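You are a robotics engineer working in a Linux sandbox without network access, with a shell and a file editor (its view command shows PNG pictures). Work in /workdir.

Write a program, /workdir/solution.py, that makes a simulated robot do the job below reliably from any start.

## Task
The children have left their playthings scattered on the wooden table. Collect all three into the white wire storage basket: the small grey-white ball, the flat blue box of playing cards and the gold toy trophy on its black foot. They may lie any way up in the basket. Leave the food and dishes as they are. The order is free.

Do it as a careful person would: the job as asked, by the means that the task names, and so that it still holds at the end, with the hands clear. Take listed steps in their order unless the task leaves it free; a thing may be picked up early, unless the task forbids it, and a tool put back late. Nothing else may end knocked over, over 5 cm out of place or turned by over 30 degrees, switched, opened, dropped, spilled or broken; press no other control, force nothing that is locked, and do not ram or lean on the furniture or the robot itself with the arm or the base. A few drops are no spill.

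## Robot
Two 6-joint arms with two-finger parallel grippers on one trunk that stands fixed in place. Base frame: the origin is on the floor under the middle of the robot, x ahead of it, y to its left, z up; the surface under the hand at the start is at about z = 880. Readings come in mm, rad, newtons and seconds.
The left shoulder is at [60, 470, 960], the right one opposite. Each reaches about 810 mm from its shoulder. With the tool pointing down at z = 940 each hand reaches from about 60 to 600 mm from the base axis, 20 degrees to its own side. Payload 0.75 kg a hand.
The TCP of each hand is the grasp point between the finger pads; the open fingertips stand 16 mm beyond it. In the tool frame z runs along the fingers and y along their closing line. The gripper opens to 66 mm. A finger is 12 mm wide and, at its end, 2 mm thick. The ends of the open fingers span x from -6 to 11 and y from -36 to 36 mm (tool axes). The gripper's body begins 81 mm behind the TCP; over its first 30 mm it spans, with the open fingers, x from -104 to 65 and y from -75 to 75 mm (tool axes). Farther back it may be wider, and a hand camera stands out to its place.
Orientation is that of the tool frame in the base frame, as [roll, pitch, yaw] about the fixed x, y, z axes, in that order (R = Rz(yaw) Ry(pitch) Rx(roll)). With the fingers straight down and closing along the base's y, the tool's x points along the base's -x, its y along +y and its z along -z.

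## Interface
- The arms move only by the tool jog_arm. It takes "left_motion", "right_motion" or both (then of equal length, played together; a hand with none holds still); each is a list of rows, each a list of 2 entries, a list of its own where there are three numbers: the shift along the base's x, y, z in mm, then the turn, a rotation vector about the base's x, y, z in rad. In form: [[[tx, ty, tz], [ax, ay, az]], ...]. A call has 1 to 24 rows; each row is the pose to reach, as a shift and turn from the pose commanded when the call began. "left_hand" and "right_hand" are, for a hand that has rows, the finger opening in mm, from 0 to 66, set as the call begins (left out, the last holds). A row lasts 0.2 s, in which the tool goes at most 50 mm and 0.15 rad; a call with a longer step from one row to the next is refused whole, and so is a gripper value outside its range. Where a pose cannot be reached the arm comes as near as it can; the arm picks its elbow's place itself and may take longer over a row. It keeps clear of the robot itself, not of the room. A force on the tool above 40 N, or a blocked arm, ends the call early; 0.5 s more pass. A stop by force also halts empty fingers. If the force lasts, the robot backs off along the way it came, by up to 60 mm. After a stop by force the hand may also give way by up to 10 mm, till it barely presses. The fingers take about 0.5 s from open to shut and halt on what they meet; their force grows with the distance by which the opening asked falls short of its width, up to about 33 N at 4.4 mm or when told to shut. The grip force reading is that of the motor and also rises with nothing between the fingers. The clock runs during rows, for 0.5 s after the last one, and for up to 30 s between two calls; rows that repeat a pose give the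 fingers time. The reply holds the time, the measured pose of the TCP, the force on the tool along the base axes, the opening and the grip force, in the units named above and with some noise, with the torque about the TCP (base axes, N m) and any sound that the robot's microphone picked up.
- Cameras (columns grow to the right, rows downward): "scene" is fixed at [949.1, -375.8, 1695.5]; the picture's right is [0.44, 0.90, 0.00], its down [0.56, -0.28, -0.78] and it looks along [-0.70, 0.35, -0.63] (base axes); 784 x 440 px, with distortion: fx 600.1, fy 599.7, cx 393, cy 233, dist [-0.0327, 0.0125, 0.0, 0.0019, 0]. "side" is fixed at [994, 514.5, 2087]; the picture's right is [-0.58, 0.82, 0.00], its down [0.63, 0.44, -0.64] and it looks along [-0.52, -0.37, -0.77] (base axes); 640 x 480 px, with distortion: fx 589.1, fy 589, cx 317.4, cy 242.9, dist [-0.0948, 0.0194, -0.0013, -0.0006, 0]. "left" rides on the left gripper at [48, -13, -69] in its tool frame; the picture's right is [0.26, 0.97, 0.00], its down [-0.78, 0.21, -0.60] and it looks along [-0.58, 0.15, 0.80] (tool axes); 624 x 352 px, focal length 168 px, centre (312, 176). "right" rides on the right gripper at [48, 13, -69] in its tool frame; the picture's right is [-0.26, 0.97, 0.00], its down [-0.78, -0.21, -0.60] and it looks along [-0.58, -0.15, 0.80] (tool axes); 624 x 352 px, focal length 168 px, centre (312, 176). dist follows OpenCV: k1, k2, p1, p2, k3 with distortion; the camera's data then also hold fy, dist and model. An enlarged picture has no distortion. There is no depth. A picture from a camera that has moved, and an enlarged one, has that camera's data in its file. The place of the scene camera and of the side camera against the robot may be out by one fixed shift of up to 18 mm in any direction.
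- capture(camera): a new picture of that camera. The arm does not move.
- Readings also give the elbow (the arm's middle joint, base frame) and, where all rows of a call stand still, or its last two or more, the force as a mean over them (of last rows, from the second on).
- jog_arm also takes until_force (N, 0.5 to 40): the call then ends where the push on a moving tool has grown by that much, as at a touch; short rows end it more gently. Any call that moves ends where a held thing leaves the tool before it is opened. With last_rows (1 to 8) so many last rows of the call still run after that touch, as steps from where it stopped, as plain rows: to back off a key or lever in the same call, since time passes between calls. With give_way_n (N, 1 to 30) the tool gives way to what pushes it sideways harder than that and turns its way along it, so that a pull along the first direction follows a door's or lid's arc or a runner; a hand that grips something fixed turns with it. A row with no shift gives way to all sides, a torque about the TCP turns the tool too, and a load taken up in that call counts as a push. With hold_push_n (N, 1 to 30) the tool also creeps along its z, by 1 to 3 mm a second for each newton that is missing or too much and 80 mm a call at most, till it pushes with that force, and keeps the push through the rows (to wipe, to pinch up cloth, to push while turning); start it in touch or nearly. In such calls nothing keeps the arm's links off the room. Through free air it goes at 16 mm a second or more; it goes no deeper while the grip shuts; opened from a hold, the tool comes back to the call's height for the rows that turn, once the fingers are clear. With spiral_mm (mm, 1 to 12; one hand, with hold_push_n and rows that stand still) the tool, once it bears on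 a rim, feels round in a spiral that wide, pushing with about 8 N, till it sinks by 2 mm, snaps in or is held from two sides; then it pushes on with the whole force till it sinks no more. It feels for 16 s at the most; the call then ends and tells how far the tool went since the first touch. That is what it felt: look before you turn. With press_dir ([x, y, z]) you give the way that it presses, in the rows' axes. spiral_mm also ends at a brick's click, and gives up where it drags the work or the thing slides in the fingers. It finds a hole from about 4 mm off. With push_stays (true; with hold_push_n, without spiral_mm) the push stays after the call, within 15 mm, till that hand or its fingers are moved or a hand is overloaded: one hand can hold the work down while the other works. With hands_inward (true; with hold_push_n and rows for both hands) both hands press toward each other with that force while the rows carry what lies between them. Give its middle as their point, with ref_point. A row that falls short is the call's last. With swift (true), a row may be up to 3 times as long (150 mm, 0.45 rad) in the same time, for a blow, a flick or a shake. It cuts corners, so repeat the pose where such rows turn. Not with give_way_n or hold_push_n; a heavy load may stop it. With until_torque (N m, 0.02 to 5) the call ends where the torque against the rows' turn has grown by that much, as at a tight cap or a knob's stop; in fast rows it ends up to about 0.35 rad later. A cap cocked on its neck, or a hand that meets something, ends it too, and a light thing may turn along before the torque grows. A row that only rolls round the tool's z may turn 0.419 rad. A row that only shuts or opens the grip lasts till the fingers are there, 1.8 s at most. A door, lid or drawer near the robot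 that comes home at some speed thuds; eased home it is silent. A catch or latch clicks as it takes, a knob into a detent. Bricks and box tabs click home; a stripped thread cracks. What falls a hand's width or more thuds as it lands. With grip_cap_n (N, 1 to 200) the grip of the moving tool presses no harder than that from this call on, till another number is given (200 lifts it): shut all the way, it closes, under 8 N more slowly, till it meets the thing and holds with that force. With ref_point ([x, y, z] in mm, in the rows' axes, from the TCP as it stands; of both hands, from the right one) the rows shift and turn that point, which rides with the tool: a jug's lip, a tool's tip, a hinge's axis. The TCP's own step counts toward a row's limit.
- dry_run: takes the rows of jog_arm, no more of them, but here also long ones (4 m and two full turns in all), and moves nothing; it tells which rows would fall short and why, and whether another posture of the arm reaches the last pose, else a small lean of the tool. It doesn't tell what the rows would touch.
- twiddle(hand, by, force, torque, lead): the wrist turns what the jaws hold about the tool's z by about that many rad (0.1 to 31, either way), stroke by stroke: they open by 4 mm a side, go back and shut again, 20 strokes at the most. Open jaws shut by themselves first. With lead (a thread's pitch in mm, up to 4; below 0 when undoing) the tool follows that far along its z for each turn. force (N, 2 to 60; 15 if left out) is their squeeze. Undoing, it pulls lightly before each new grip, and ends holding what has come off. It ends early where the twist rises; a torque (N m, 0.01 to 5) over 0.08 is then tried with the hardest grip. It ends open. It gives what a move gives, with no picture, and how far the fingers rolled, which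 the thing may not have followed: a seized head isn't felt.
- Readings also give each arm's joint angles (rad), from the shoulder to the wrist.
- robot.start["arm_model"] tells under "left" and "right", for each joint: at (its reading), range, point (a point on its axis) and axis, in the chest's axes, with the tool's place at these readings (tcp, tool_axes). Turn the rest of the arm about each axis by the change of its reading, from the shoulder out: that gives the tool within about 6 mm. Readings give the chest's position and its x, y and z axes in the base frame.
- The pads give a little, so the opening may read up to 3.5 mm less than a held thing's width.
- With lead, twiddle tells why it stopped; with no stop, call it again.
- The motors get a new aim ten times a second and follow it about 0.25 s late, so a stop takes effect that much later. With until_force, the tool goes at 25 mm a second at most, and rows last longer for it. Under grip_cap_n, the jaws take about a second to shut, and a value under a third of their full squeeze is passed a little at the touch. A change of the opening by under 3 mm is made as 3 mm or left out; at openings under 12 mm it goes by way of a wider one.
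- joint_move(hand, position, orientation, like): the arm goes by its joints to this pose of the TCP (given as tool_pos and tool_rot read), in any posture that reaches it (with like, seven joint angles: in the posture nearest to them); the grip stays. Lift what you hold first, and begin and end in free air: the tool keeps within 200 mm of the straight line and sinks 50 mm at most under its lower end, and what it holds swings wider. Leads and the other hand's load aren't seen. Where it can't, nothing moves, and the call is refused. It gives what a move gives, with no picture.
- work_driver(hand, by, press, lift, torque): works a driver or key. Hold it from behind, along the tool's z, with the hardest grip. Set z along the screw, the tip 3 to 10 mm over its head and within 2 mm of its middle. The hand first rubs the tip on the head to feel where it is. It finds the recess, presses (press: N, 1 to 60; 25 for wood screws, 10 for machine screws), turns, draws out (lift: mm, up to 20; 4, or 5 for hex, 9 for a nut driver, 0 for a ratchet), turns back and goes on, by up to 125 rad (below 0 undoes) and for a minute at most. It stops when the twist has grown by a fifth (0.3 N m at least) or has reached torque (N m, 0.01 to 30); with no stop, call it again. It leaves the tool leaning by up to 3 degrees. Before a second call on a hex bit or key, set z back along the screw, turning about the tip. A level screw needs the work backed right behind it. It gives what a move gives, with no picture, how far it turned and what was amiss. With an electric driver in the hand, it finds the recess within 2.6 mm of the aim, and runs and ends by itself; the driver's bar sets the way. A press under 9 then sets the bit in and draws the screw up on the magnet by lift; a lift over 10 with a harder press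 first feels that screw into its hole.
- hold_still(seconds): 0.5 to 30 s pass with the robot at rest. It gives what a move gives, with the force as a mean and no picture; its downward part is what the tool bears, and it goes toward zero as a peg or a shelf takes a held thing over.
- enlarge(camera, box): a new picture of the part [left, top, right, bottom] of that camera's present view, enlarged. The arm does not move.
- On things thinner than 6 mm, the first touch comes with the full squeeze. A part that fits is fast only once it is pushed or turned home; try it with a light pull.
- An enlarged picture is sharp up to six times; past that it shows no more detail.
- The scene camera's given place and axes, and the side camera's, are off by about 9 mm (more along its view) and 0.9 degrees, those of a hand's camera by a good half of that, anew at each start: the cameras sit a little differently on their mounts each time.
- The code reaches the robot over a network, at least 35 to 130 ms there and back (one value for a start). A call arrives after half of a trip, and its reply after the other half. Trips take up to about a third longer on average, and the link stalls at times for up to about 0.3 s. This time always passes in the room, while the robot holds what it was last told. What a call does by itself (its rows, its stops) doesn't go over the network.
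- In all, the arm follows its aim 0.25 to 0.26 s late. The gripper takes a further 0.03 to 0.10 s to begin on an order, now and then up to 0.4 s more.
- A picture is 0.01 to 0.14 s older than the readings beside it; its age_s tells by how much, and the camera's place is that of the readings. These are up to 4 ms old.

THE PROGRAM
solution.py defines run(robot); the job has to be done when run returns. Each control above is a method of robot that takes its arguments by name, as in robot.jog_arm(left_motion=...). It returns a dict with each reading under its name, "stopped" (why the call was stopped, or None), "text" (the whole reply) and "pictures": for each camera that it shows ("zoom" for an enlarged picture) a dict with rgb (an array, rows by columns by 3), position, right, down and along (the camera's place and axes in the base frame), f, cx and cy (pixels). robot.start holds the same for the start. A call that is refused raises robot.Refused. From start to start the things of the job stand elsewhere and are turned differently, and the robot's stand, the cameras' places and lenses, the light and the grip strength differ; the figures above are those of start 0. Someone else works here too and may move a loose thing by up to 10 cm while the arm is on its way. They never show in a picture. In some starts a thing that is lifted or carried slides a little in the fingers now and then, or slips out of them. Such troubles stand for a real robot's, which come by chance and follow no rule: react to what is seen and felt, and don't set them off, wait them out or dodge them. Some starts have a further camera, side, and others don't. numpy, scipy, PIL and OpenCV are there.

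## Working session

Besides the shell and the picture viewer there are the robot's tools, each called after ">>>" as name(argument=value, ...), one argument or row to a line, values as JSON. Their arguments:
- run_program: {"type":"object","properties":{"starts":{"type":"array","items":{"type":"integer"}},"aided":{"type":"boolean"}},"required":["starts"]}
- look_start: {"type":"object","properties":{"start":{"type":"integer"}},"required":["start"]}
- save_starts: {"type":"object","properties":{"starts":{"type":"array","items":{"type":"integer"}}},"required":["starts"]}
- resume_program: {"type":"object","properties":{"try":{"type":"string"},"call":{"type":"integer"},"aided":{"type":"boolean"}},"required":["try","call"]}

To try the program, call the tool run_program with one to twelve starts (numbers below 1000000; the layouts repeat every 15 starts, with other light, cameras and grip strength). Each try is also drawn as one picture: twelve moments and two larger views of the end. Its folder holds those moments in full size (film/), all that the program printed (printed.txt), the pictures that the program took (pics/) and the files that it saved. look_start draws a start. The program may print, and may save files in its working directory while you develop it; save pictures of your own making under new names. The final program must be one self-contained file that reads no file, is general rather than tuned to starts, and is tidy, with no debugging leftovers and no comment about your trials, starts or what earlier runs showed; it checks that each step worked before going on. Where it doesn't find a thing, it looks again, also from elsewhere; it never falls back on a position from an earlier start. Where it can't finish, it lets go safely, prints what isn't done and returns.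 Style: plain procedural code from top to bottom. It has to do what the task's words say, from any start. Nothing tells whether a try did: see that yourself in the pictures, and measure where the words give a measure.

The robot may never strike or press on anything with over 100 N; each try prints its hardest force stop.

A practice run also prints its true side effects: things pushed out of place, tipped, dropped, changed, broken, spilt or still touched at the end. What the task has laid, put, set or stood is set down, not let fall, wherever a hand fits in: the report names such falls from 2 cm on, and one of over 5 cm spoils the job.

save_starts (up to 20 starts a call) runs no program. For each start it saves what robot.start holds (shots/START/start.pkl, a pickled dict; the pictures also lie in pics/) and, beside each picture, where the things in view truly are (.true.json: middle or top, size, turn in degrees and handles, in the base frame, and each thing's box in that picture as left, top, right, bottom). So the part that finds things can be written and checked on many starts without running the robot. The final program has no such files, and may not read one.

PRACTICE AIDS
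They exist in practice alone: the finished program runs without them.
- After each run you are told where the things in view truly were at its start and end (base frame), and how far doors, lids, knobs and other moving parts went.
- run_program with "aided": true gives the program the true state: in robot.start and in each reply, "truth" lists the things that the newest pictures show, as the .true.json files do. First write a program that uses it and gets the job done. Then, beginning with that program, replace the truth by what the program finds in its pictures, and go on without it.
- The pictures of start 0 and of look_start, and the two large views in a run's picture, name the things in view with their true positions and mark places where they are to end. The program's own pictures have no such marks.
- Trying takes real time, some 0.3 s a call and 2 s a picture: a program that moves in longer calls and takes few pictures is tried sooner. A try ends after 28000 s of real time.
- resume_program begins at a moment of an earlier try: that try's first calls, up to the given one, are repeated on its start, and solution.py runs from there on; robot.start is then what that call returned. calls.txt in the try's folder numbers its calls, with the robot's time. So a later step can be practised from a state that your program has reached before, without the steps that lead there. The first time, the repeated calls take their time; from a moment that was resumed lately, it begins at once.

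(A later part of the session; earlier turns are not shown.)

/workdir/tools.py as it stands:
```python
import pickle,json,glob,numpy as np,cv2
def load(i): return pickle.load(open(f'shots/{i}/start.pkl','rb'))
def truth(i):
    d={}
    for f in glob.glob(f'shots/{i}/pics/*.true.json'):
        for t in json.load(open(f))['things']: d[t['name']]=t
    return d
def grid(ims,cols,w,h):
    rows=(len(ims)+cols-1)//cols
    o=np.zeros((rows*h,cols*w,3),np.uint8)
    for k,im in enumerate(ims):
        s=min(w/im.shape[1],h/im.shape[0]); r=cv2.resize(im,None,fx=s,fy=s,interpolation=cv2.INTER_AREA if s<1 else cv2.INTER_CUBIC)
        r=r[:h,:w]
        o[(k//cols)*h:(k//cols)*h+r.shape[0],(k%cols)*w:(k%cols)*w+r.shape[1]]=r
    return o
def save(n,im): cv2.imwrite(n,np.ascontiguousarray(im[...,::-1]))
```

View /workdir/tmp/ov0.png

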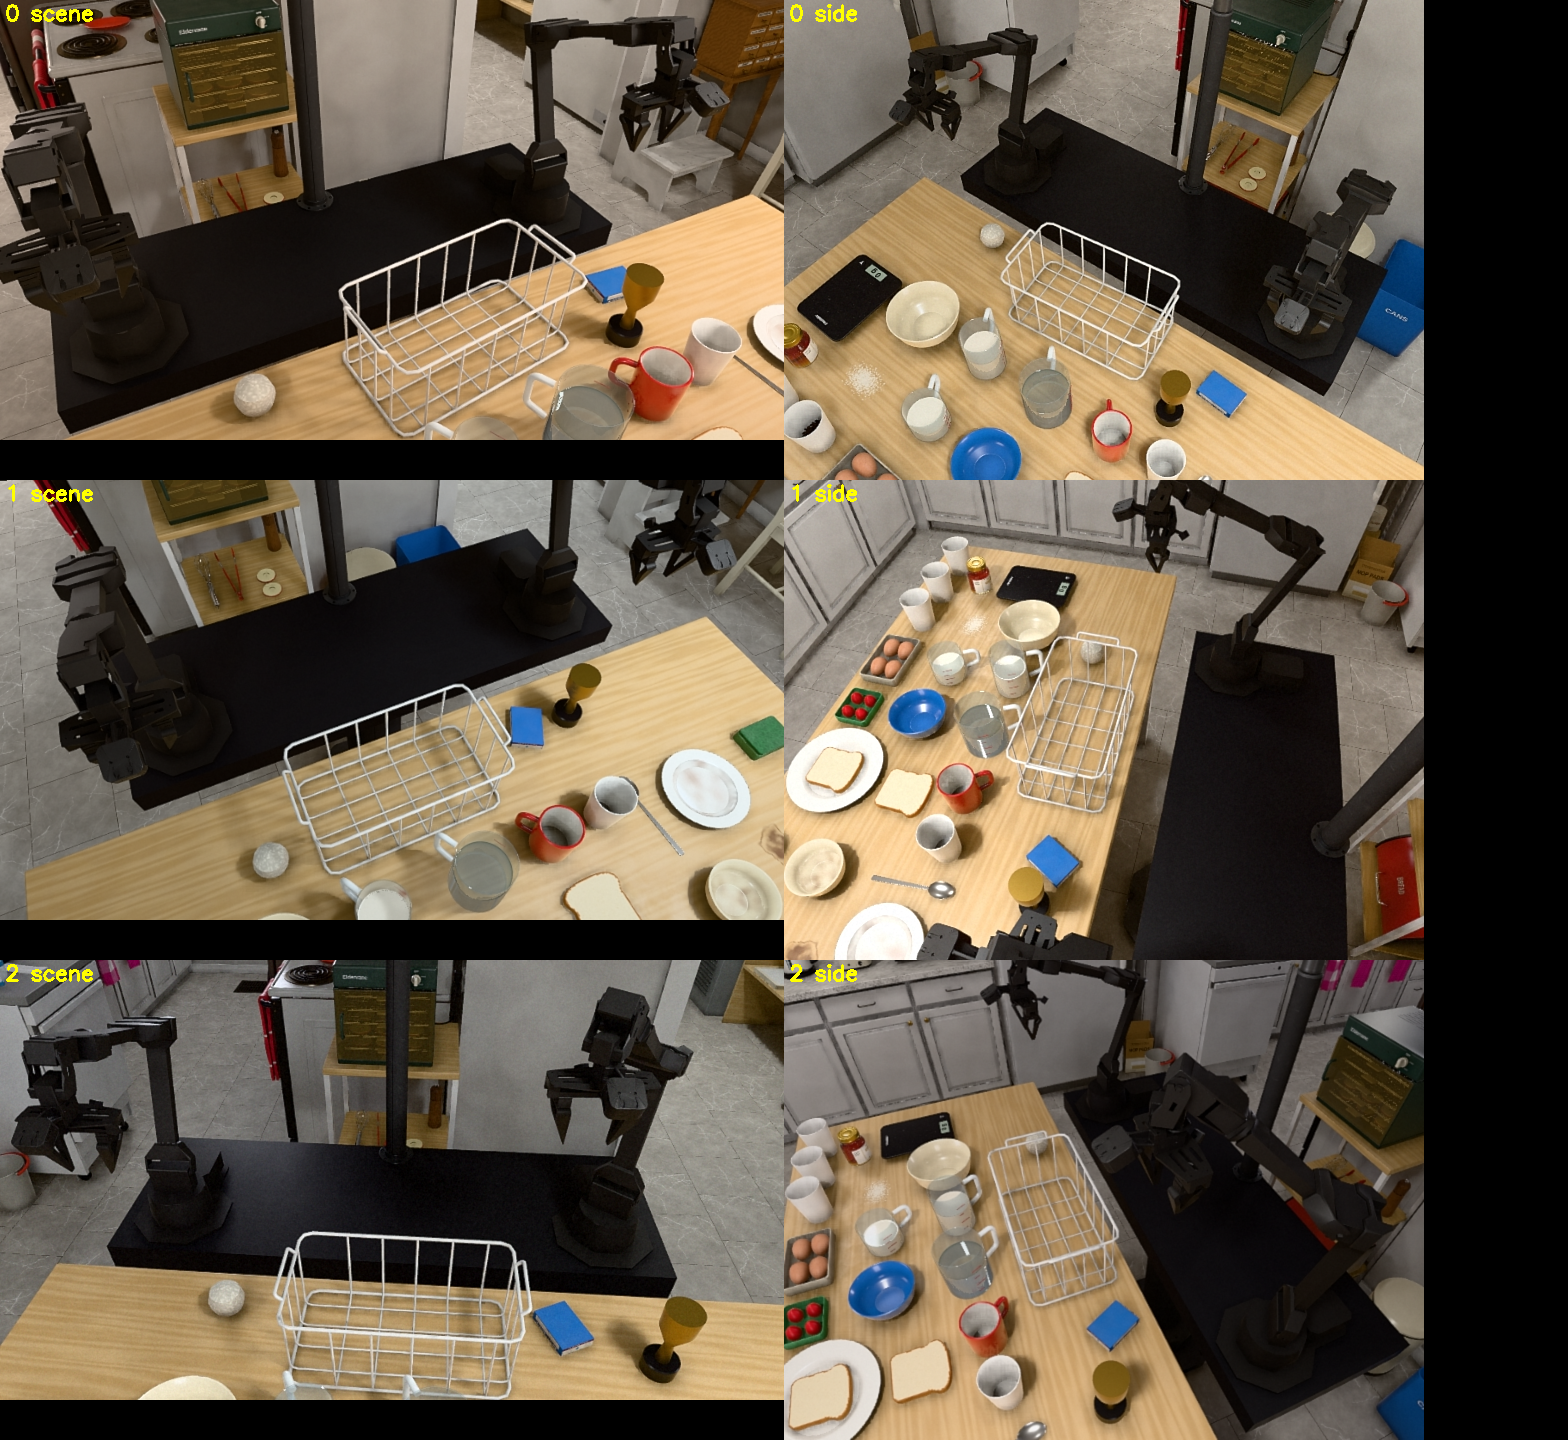

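View /workdir/tmp/ov3.png

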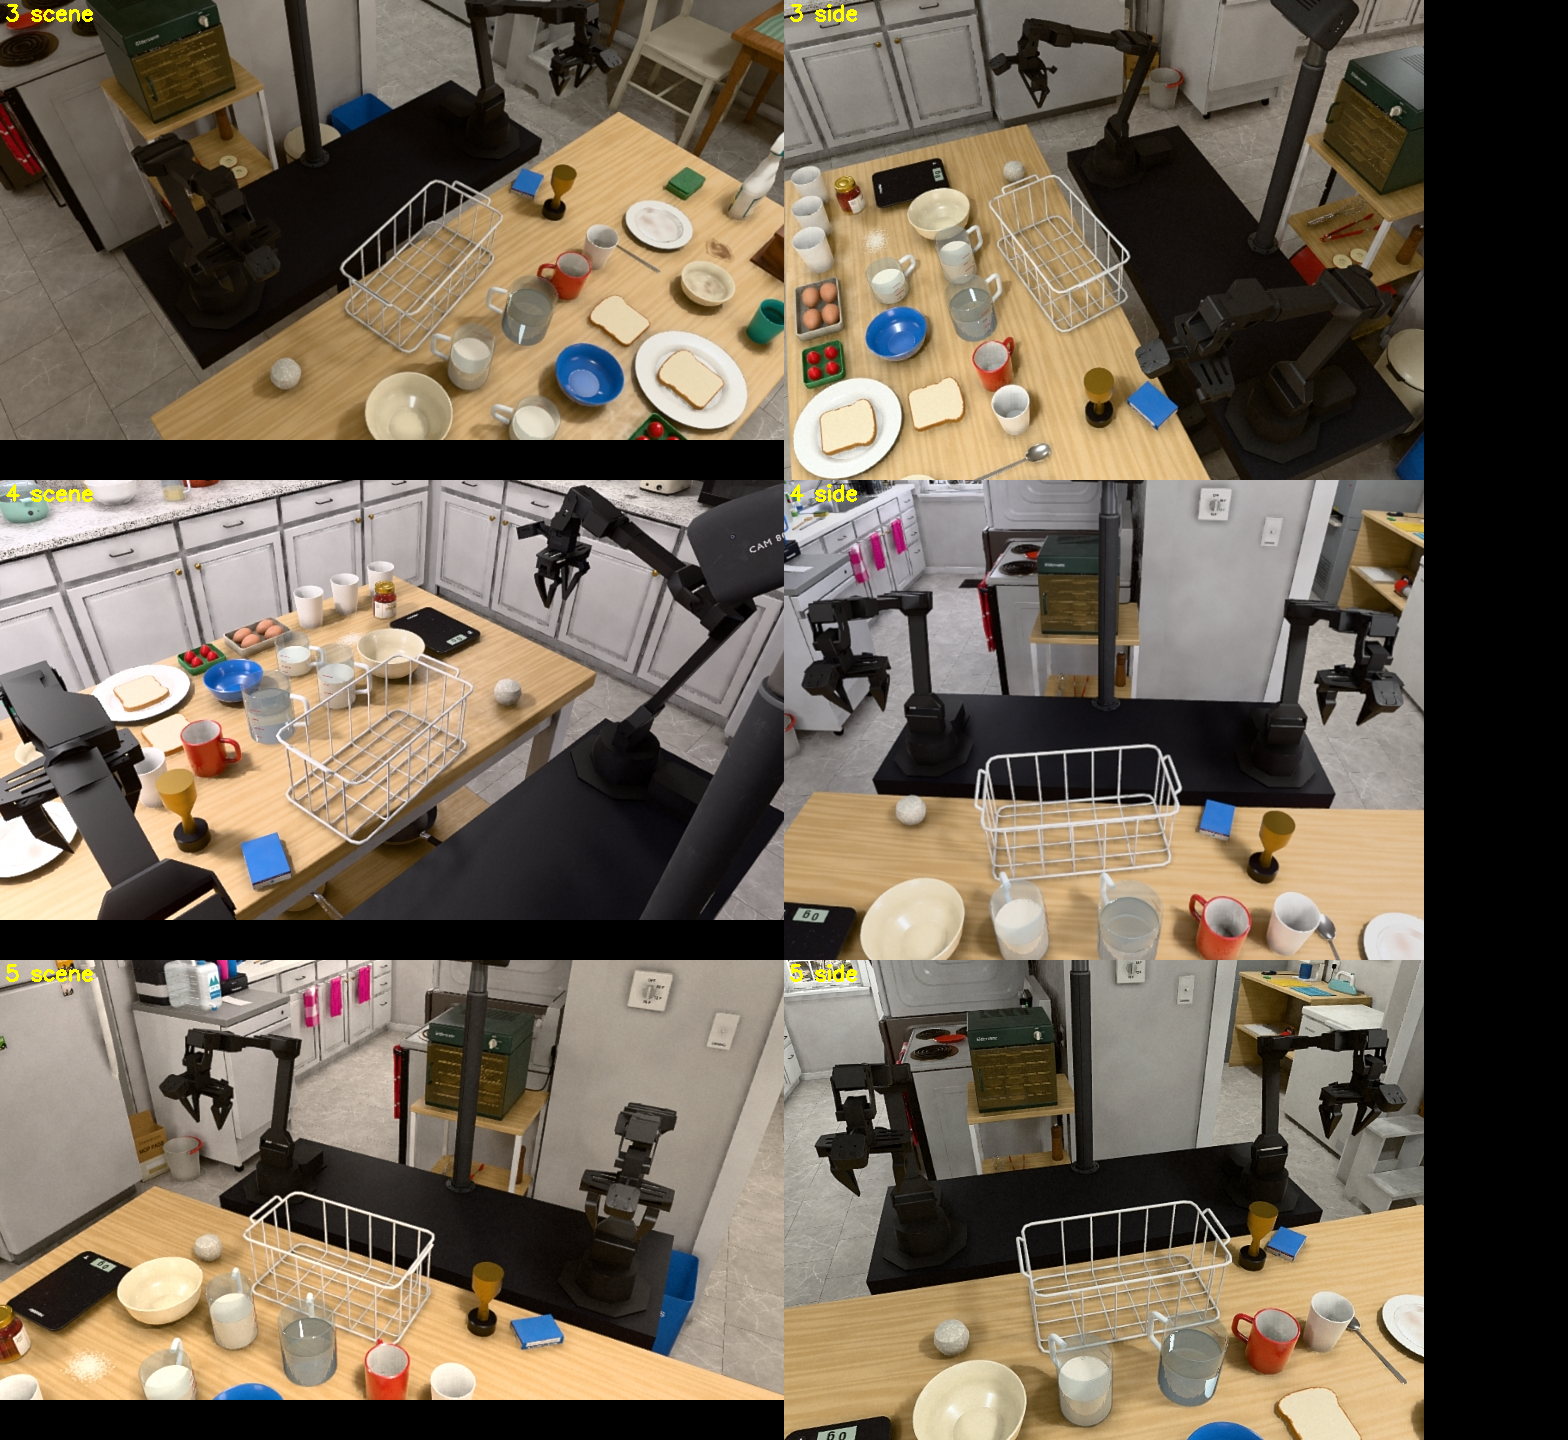

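View /workdir/tmp/ov6.png

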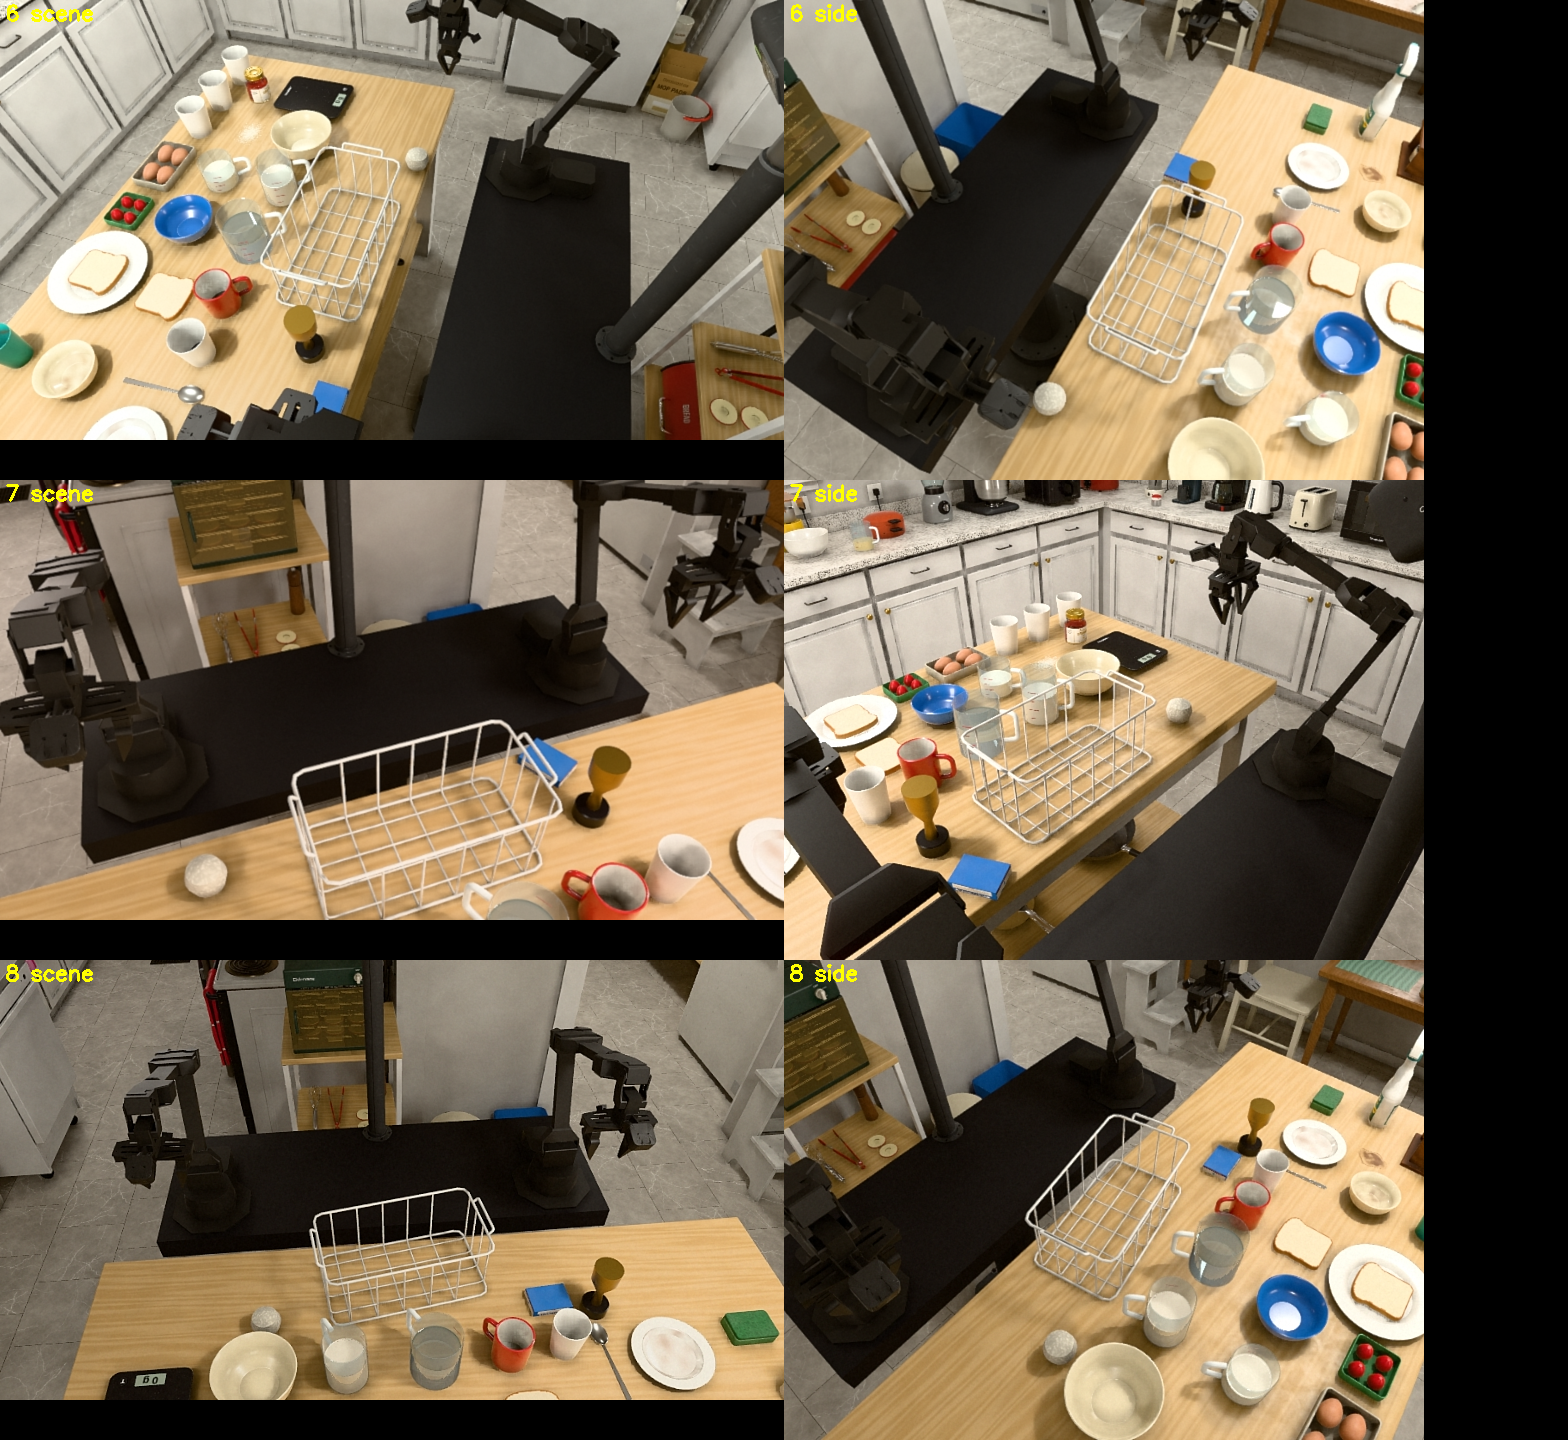

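View /workdir/tmp/ov12.png

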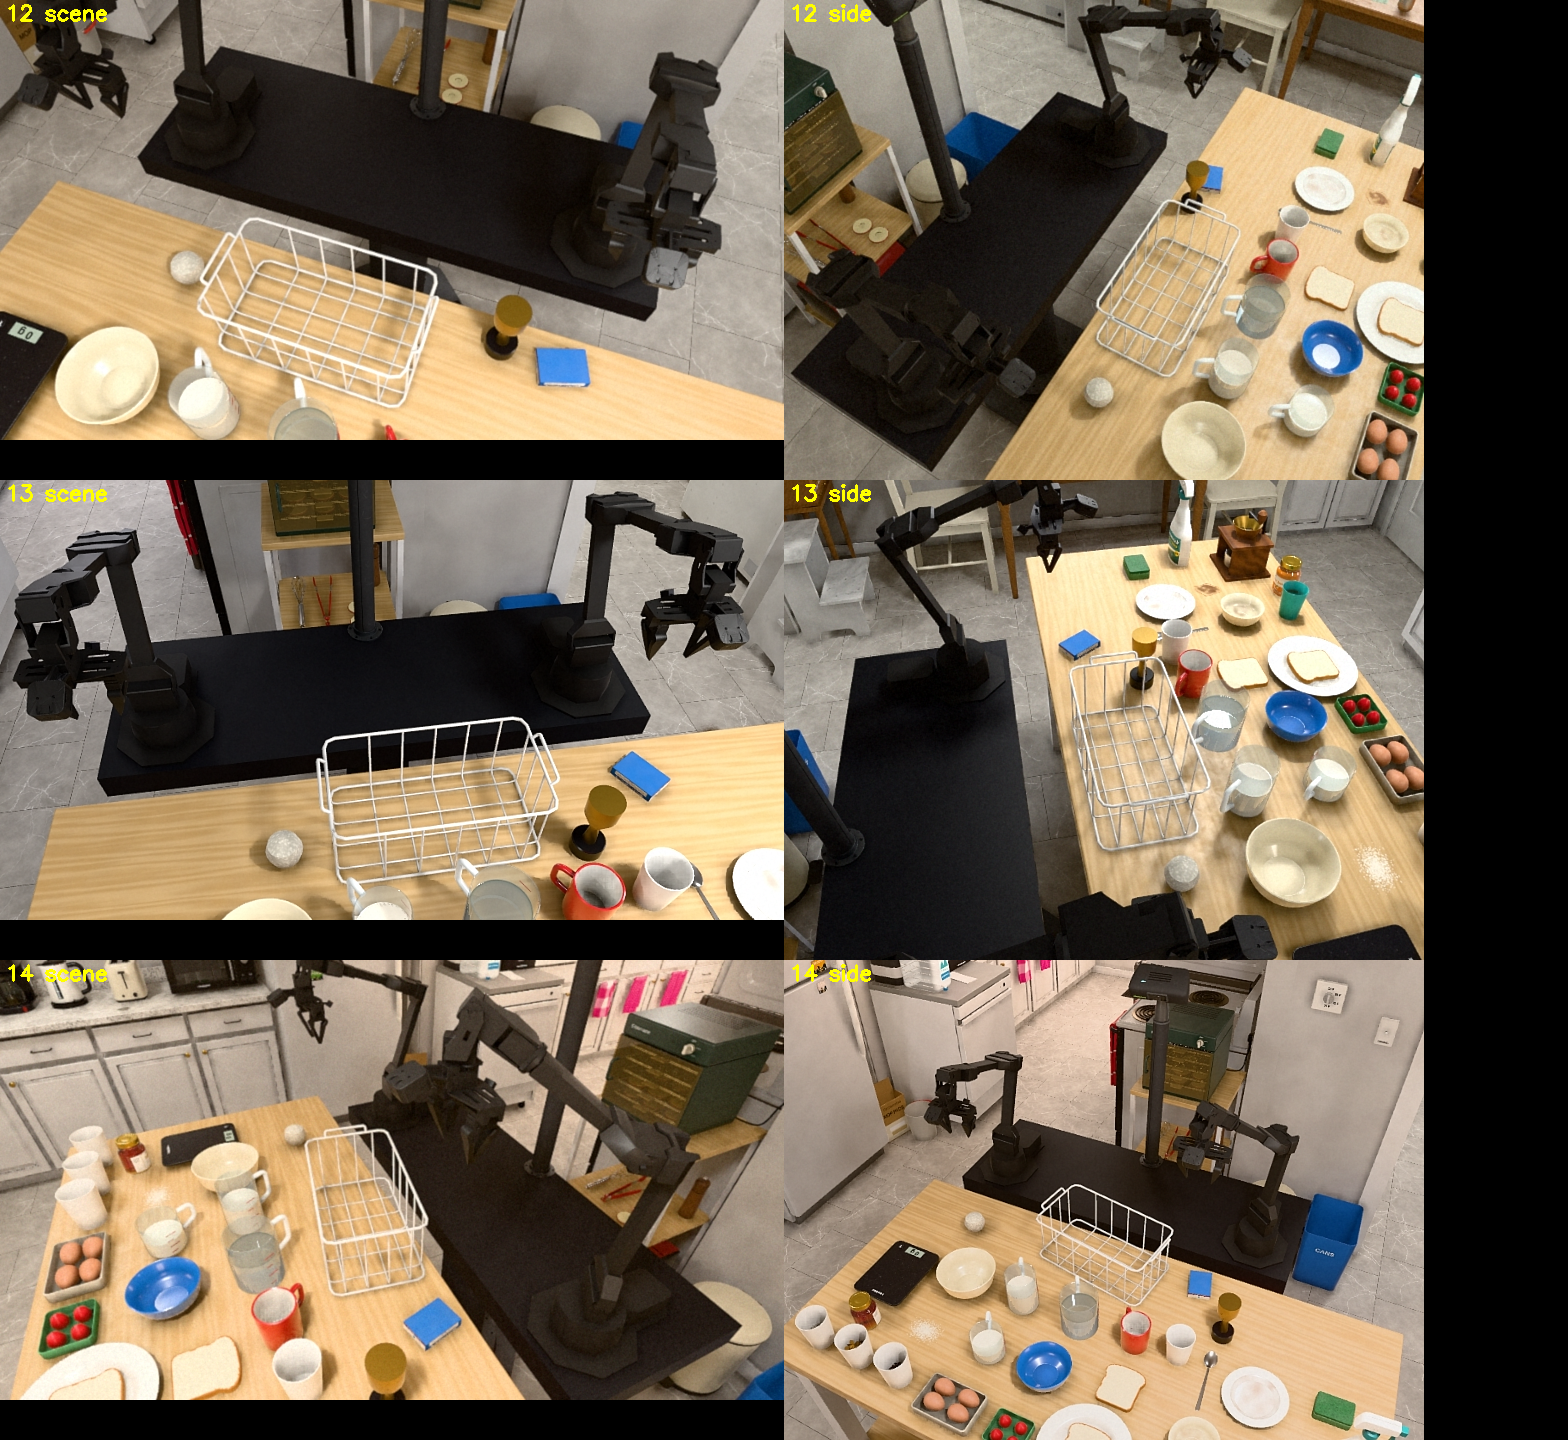

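```bash
cd /workdir && cat > solution.py <<'E'
import numpy as np, cv2, pickle
from scipy.spatial.transform import Rotation as Rot
def pose(r,h): return np.array(r[h+'_tool_pos'],float), Rot.from_euler('xyz',r[h+'_tool_rot']).as_matrix()
DOWN=np.diag([-1.,1,-1])
def run(robot):
    r=robot.start
    T={t['name']:t for t in r['truth']} if isinstance(r['truth'],list) else r['truth']
    print(type(r['truth']), list(T))
    cmd={h:pose(r,h) for h in('left','right')}
    log=[]
    def go(h,p,R,**k):
        p0,R0=cmd[h]; d=np.array(p)-p0; w=Rot.from_matrix(R@R0.T).as_rotvec()
        n=int(max(1,np.ceil(np.linalg.norm(d)/30),np.ceil(np.linalg.norm(w)/0.12)))
        rows=[[list(d*(i+1)/n),list(w*(i+1)/n)] for i in range(n)]
        r=robot.jog_arm(**{h+'_motion':rows},**k); cmd[h]=(np.array(p,float),R)
        q,Q=pose(r,h)
        print('go',h,np.round(p,1),'err',np.round(q-p,1),np.round(np.degrees(Rot.from_matrix(Q@R.T).as_rotvec()),1),r['stopped'],list(r['pictures']),r['clock'],r[h+'_wrist_force'])
        log.append(r)
        return r
    b=np.array(T['dryer ball']['centre']); c=np.array(T['playing card box']['centre']); t=np.array(T['trophy']['centre'])
    r=go('right',b+[0,0,150],DOWN); print(r['text']); print([k for k in r])
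    r=robot.capture(camera='right'); print(r['text']); log.append(r)
    r=go('right',b+[0,0,70],DOWN)
    r=robot.enlarge(camera='right',box=[212,60,412,220]); print(r['text']); log.append(r); print({k:(v if k!='rgb' else v.shape) for k,v in r['pictures']['zoom'].items()})
    r=go('left',[t[0],t[1],1120],DOWN)
    r=go('left',[t[0],t[1],1070],DOWN)
    log.append(robot.enlarge(camera='left',box=[212,60,412,220]))
    log.append(robot.enlarge(camera='scene',box=[560,180,720,360]))
    log.append(robot.enlarge(camera='scene',box=[330,210,600,440]))
    log.append(robot.enlarge(camera='scene',box=[500,60,784,300]))
    log.append(robot.enlarge(camera='scene',box=[150,200,350,440]))
    r=go('left',[t[0],t[1],1120],DOWN)
    r=go('left',[c[0]-20,c[1]+20,1120],DOWN)
    r=go('left',[c[0]-20,c[1]+20,1000],DOWN)
    r=go('left',[c[0]-20,c[1]+10,950],DOWN)
    log.append(robot.enlarge(camera='left',box=[212,60,412,220]))
    r=robot.dry_run(left_motion=[[[50,-400,250],[0,0,0]]]); print(r['text'], list(r))
    pickle.dump(log,open('log.pkl','wb'))
E
```

```text
(no output)
```

>>> run_program(
  starts=[0],
  aided=true,
)

```text
start 0: the program ran to its end; ended at 13 s after 17 calls; force stops 0; side effects: none; picture: runs/002_start0/film.png
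truly, at the start (base frame, mm): dryer ball middle [342.0, -303.0, 911.0], turned 163.0 degrees; freezer basket middle [378.0, 46.0, 965.0], turned 6.0 degrees; playing card box middle [376.0, 403.0, 890.0], turned -6.0 degrees; trophy middle [481.0, 332.0, 955.0], turned -136.0 degrees; coffee cup middle [600.0, 390.0, 928.0], turned 90.0 degrees; kitchen scale tare button middle [604.0, -525.0, 899.0], slid to -0.0 (shut 0.0, open 2.0); table spoon middle [640.0, 480.0, 882.0], turned 95.0 degrees; red mug middle [598.0, 263.0, 926.0], turned -90.0 degrees
truly, at the end (base frame, mm): dryer ball middle [386.0, -351.0, 911.0], turned 165.0 degrees; freezer basket middle [378.0, 46.0, 965.0], turned 6.0 degrees; playing card box middle [376.0, 403.0, 890.0], turned -6.0 degrees; trophy middle [481.0, 332.0, 955.0], turned -136.0 degrees; coffee cup middle [600.0, 390.0, 928.0], turned 90.0 degrees; table spoon middle [640.0, 480.0, 882.0], turned 95.0 degrees; red mug middle [598.0, 263.0, 926.0], turned -90.0 degrees; mixing bowl middle [630.0, -250.0, 918.0], turned 90.0 degrees; used plate middle [640.0, 610.0, 891.0], turned 90.0 degrees; kitchen scale tare button middle [604.0, -525.0, 899.0], slid to -0.0 (shut 0.0, open 2.0); milk jug middle [601.0, -73.0, 945.0], turned -90.0 degrees; kitchen scale middle [690.0, -470.0, 889.0], turned -90.0 degrees; water pitcher middle [602.0, 109.0, 945.0], turned -90.0 degrees; slice of bread middle [751.0, 290.0, 887.0]
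truly, parts that move: kitchen scale tare button slides from 0 (shut) to 2 (open) mm: -0 at the start, -0 to -0 on the way, -0 at the end
utton', 'table spoon', 'red mug']
go right [ 342. -303. 1061.] err [-1.3 -3.9  1.3] [-0.1 -0.2 -0.1] None [] 2.0 [-3.7, -3.7, 0.4]
clock: 2.0
left_tool_pos: [300.5, 470.3, 1158.3]
left_tool_rot: [3.138, -0.003, -3.14]
left_wrist_force: [0.8, 1.1, 0.6]
left_torque: [-0.09, -0.04, 0.01]
left_width: 65.9
left_grip_force: 0.1
left_joint angles: [0.002, -0.337, 0.0, 1.585, -0.003, 1.899, 0.0]
left_elbow: [17.2, 470.0, 1263.1]
right_tool_pos: [340.7, -306.9, 1062.3]
right_tool_rot: [-3.14, 0.003, 3.14]
right_wrist_force: [-3.7, -3.7, 0.4]
right_torque: [-0.17, 0.38, 0.03]
right_width: 65.9
right_grip_force: 0.0
right_joint angles: [0.527, -0.117, 0.0, 1.696, -0.002, 1.56, 0.529]
right_elbow: [81.0, -458.1, 1265.1]
right joints allow a turn about the tool's z of: [2.443, -3.491]
chest position: [-0.0, -0.1, 960.2]
chest axes: [[1.0, 0.0, 0.0], [0.0, 1.0, 0.0], [0.0, 0.0, 1.0]]
['stopped', 'text', 'clock', 'left_tool_pos', 'left_tool_rot', 'left_wrist_force', 'left_torque', 'left_width', 'left_grip_force', 'left_joint angles', 'left_elbow', 'right_tool_pos', 'right_tool_rot', 'right_wrist_force', 'right_torque', 'right_width', 'right_grip_force', 'right_joint angles', 'right_elbow', "right joints allow a turn about the tool's z of", 'chest position', 'chest axes', 'truth', 'pictures']
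taken
go right [ 342. -303.  981.] err [ 0.  -1.6  4.8] [ 0.1 -0.6 -0. ] None [] 3.4 [1.5, 0.4, 7.6]
2.20 times; it has an f, cx and cy of its own
{'position': array([ 293.4, -292.1, 1053.4]), 'right': array([0.256 , 0.9667, 0.0055]), 'down': array([ 0.7706, -0.2075,  0.6027]), 'along': array([ 0.5836, -0.1501, -0.798 ]), 'f': 370.4, 'cx': 312.0, 'cy': 255.2, 'age_s': 0.019, 'rgb': (352, 624, 3)}
go left [ 481.  332. 1120.] err [-1.9  1.3 -2.3] [0.3 0.2 0.1] None [] 5.8 [-18.6, 6.9, -12.1]
go left [ 481.  332. 1070.] err [  3.5  -0.5 -13.3] [0.9 1.9 0.1] None [] 6.9 [20.9, -7.4, 7.3]
go left [ 481.  332. 1120.] err [-0.6  0.7 -2.8] [0.3 0.1 0.1] None [] 8.7 [-18.6, 5.9, -12.6]
go left [ 356.  423. 1120.] err [ 4.2 -1.8 -4.3] [0.3 1.1 0.2] None [] 10.5 [13.0, -3.4, 9.2]
go left [ 356.  423. 1000.] err [-2.3  0.3  1.6] [0.2 0.2 0.1] None [] 12.0 [5.2, -1.2, 4.7]
go left [356. 413. 950.] err [-1.2  0.9  4.3] [ 0.1 -0.4  0.1] None [] 13.0 [1.3, 0.4, 7.0]
left hand would fall short: row 1 (row 1: joint 5 at its end (1 is at the shoulder); short by 131.0 mm and 0.0 rad; no clear posture reaches the last pose from here) ['stopped', 'text', 'left hand would fall short', 'truth', 'pictures']
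```

```bash
cd /workdir && ls runs/002_start0 runs/002_start0/pics runs/002_start0/film && cat runs/002_start0/calls.txt | cut -c1-200 && python3 -c "
from tools import *
L=pickle.load(open('runs/002_start0/log.pkl','rb'))
ims=[p['rgb'] for r in L for p in r['pictures'].values()]
print([i.shape for i in ims])
save('tmp/a.png',grid(ims,2,784,440))
"
```

```text
runs/002_start0:
calls.txt
film
film.png
log.pkl
pics
printed.txt
solution.py

runs/002_start0/film:
00_0s.png
01_0s.png
02_6s.png
03_6s.png
04_6s.png
05_6s.png
06_12s.png
07_12s.png
08_12s.png
09_12s.png
10_13s.png
11_13s.png

runs/002_start0/pics:
000_left.json
000_left.png
000_right.json
000_right.png
000_scene.json
000_scene.png
000_side.json
000_side.png
002_right.json
002_right.png
004_zoom.json
004_zoom.png
008_zoom.json
008_zoom.png
009_zoom.json
009_zoom.png
010_zoom.json
010_zoom.png
011_zoom.json
011_zoom.png
012_zoom.json
012_zoom.png
018_zoom.json
018_zoom.png
1 2.0 s jog_arm
2 2.2 s capture
3 3.4 s jog_arm
4 3.6 s enlarge
5 5.8 s jog_arm
6 6.9 s jog_arm
7 7.0 s enlarge
8 7.2 s enlarge
9 7.3 s enlarge
10 7.5 s enlarge
11 7.6 s enlarge
12 8.7 s jog_arm
13 10.5 s jog_arm
14 12.0 s jog_arm
15 13.0 s jog_arm
16 13.1 s enlarge
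17 13.3 s dry_run
[(352, 624, 3), (352, 624, 3), (352, 624, 3), (443, 784, 3), (443, 784, 3), (443, 784, 3), (443, 784, 3), (352, 624, 3)]
```

View /workdir/tmp/a.png

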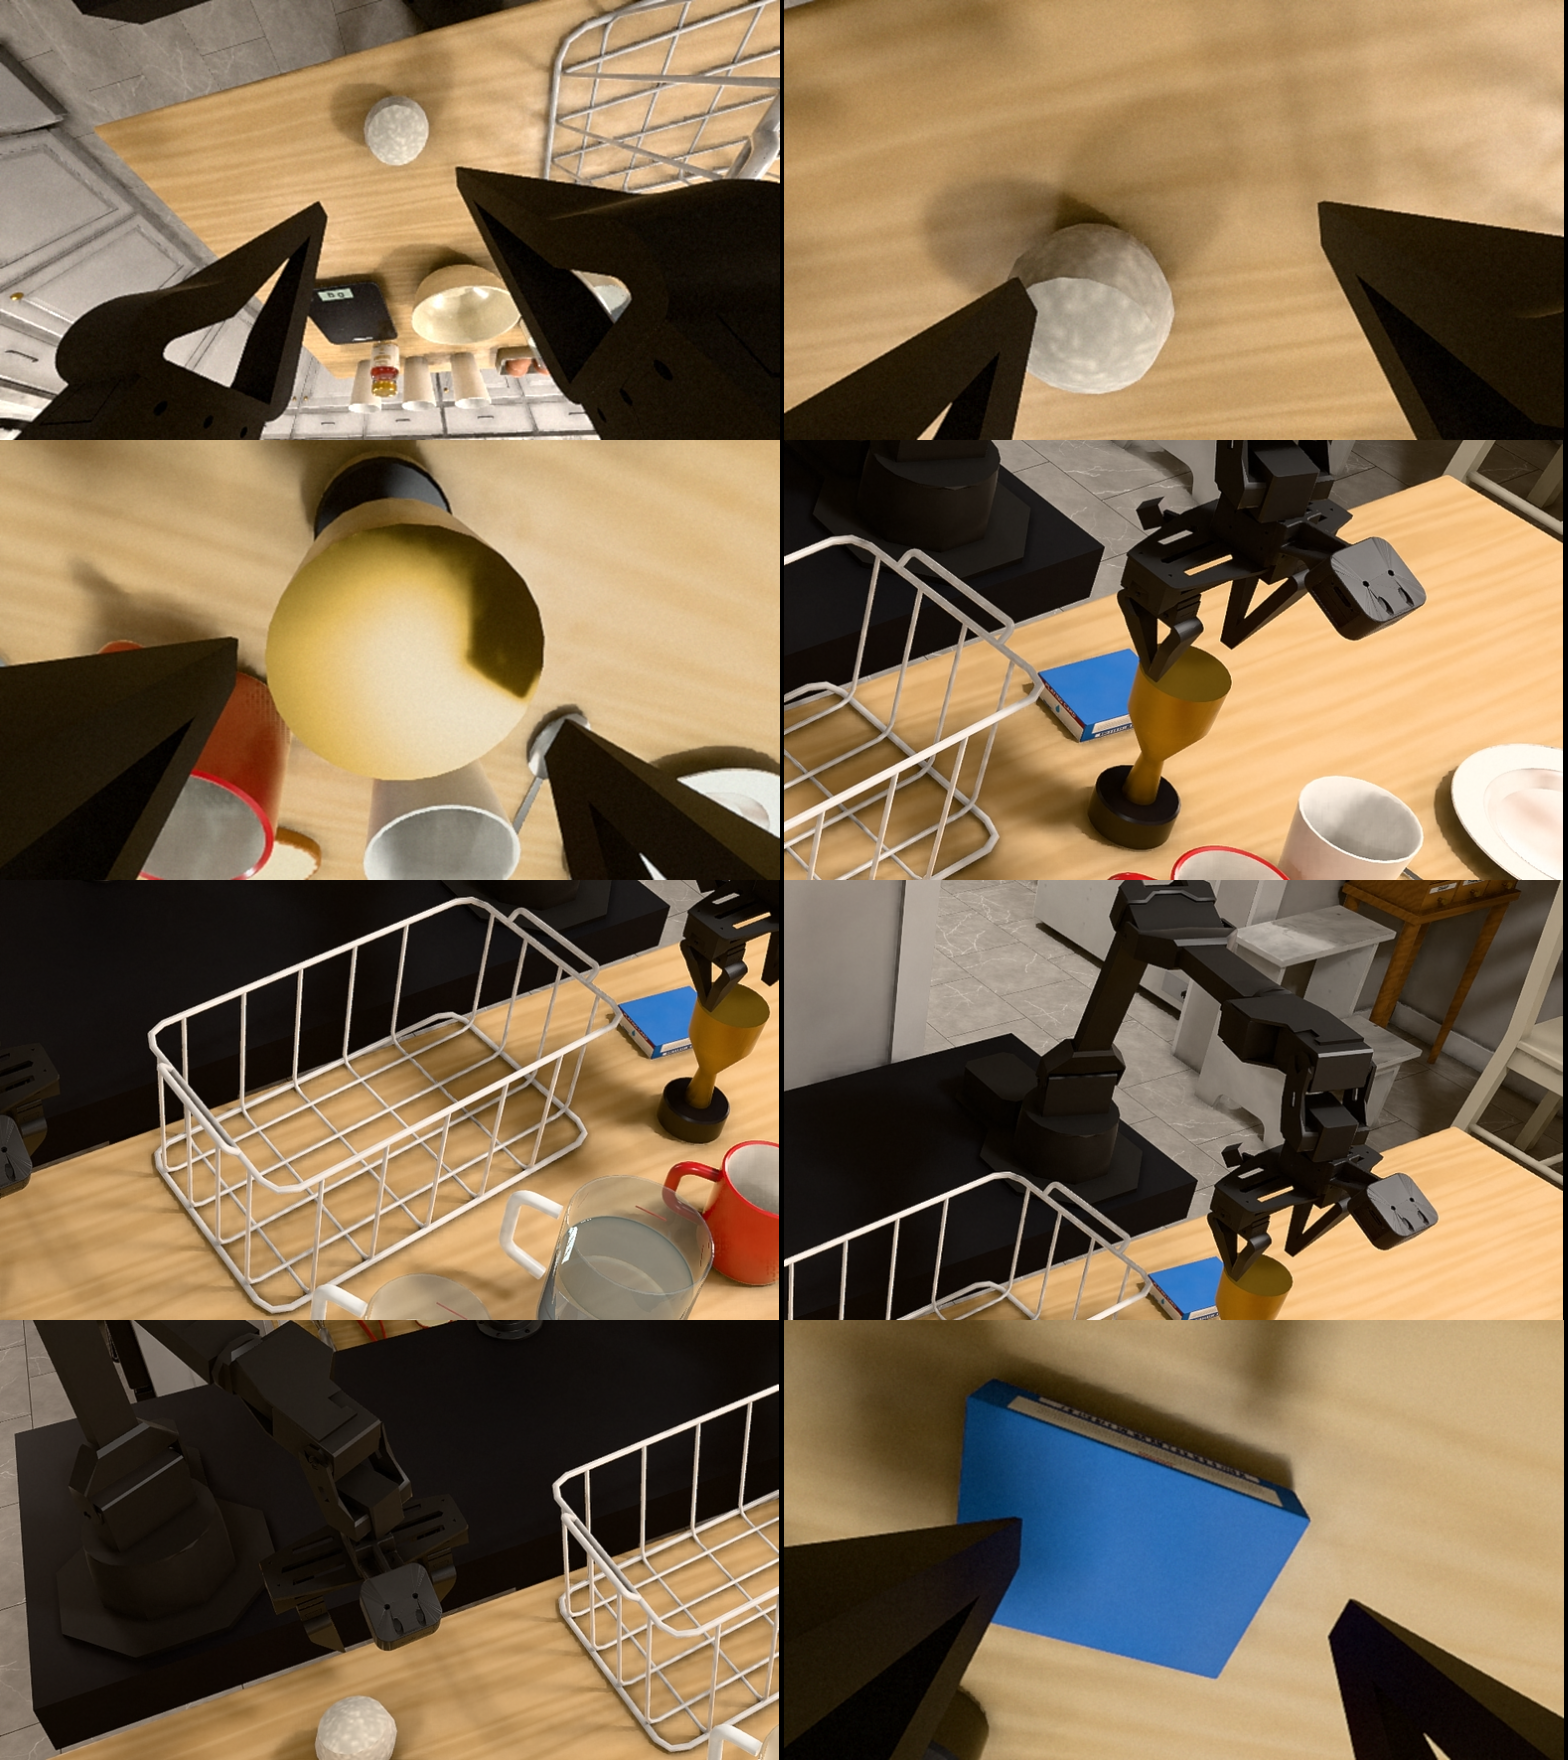

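```bash
cd /workdir
python3 -c "
from tools import *
ims=[]
for i in (1,2,3,4,6,7,10,14,17,18):
    s=load(i)
    for c in('left','right'):
        im=s['pictures'][c]['rgb'].copy(); cv2.putText(im,f'{i} {c}',(5,20),0,0.7,(255,255,0),2); ims.append(im)
save('tmp/a.png',grid(ims,4,468,264))
"
```

```text
(no output)
```

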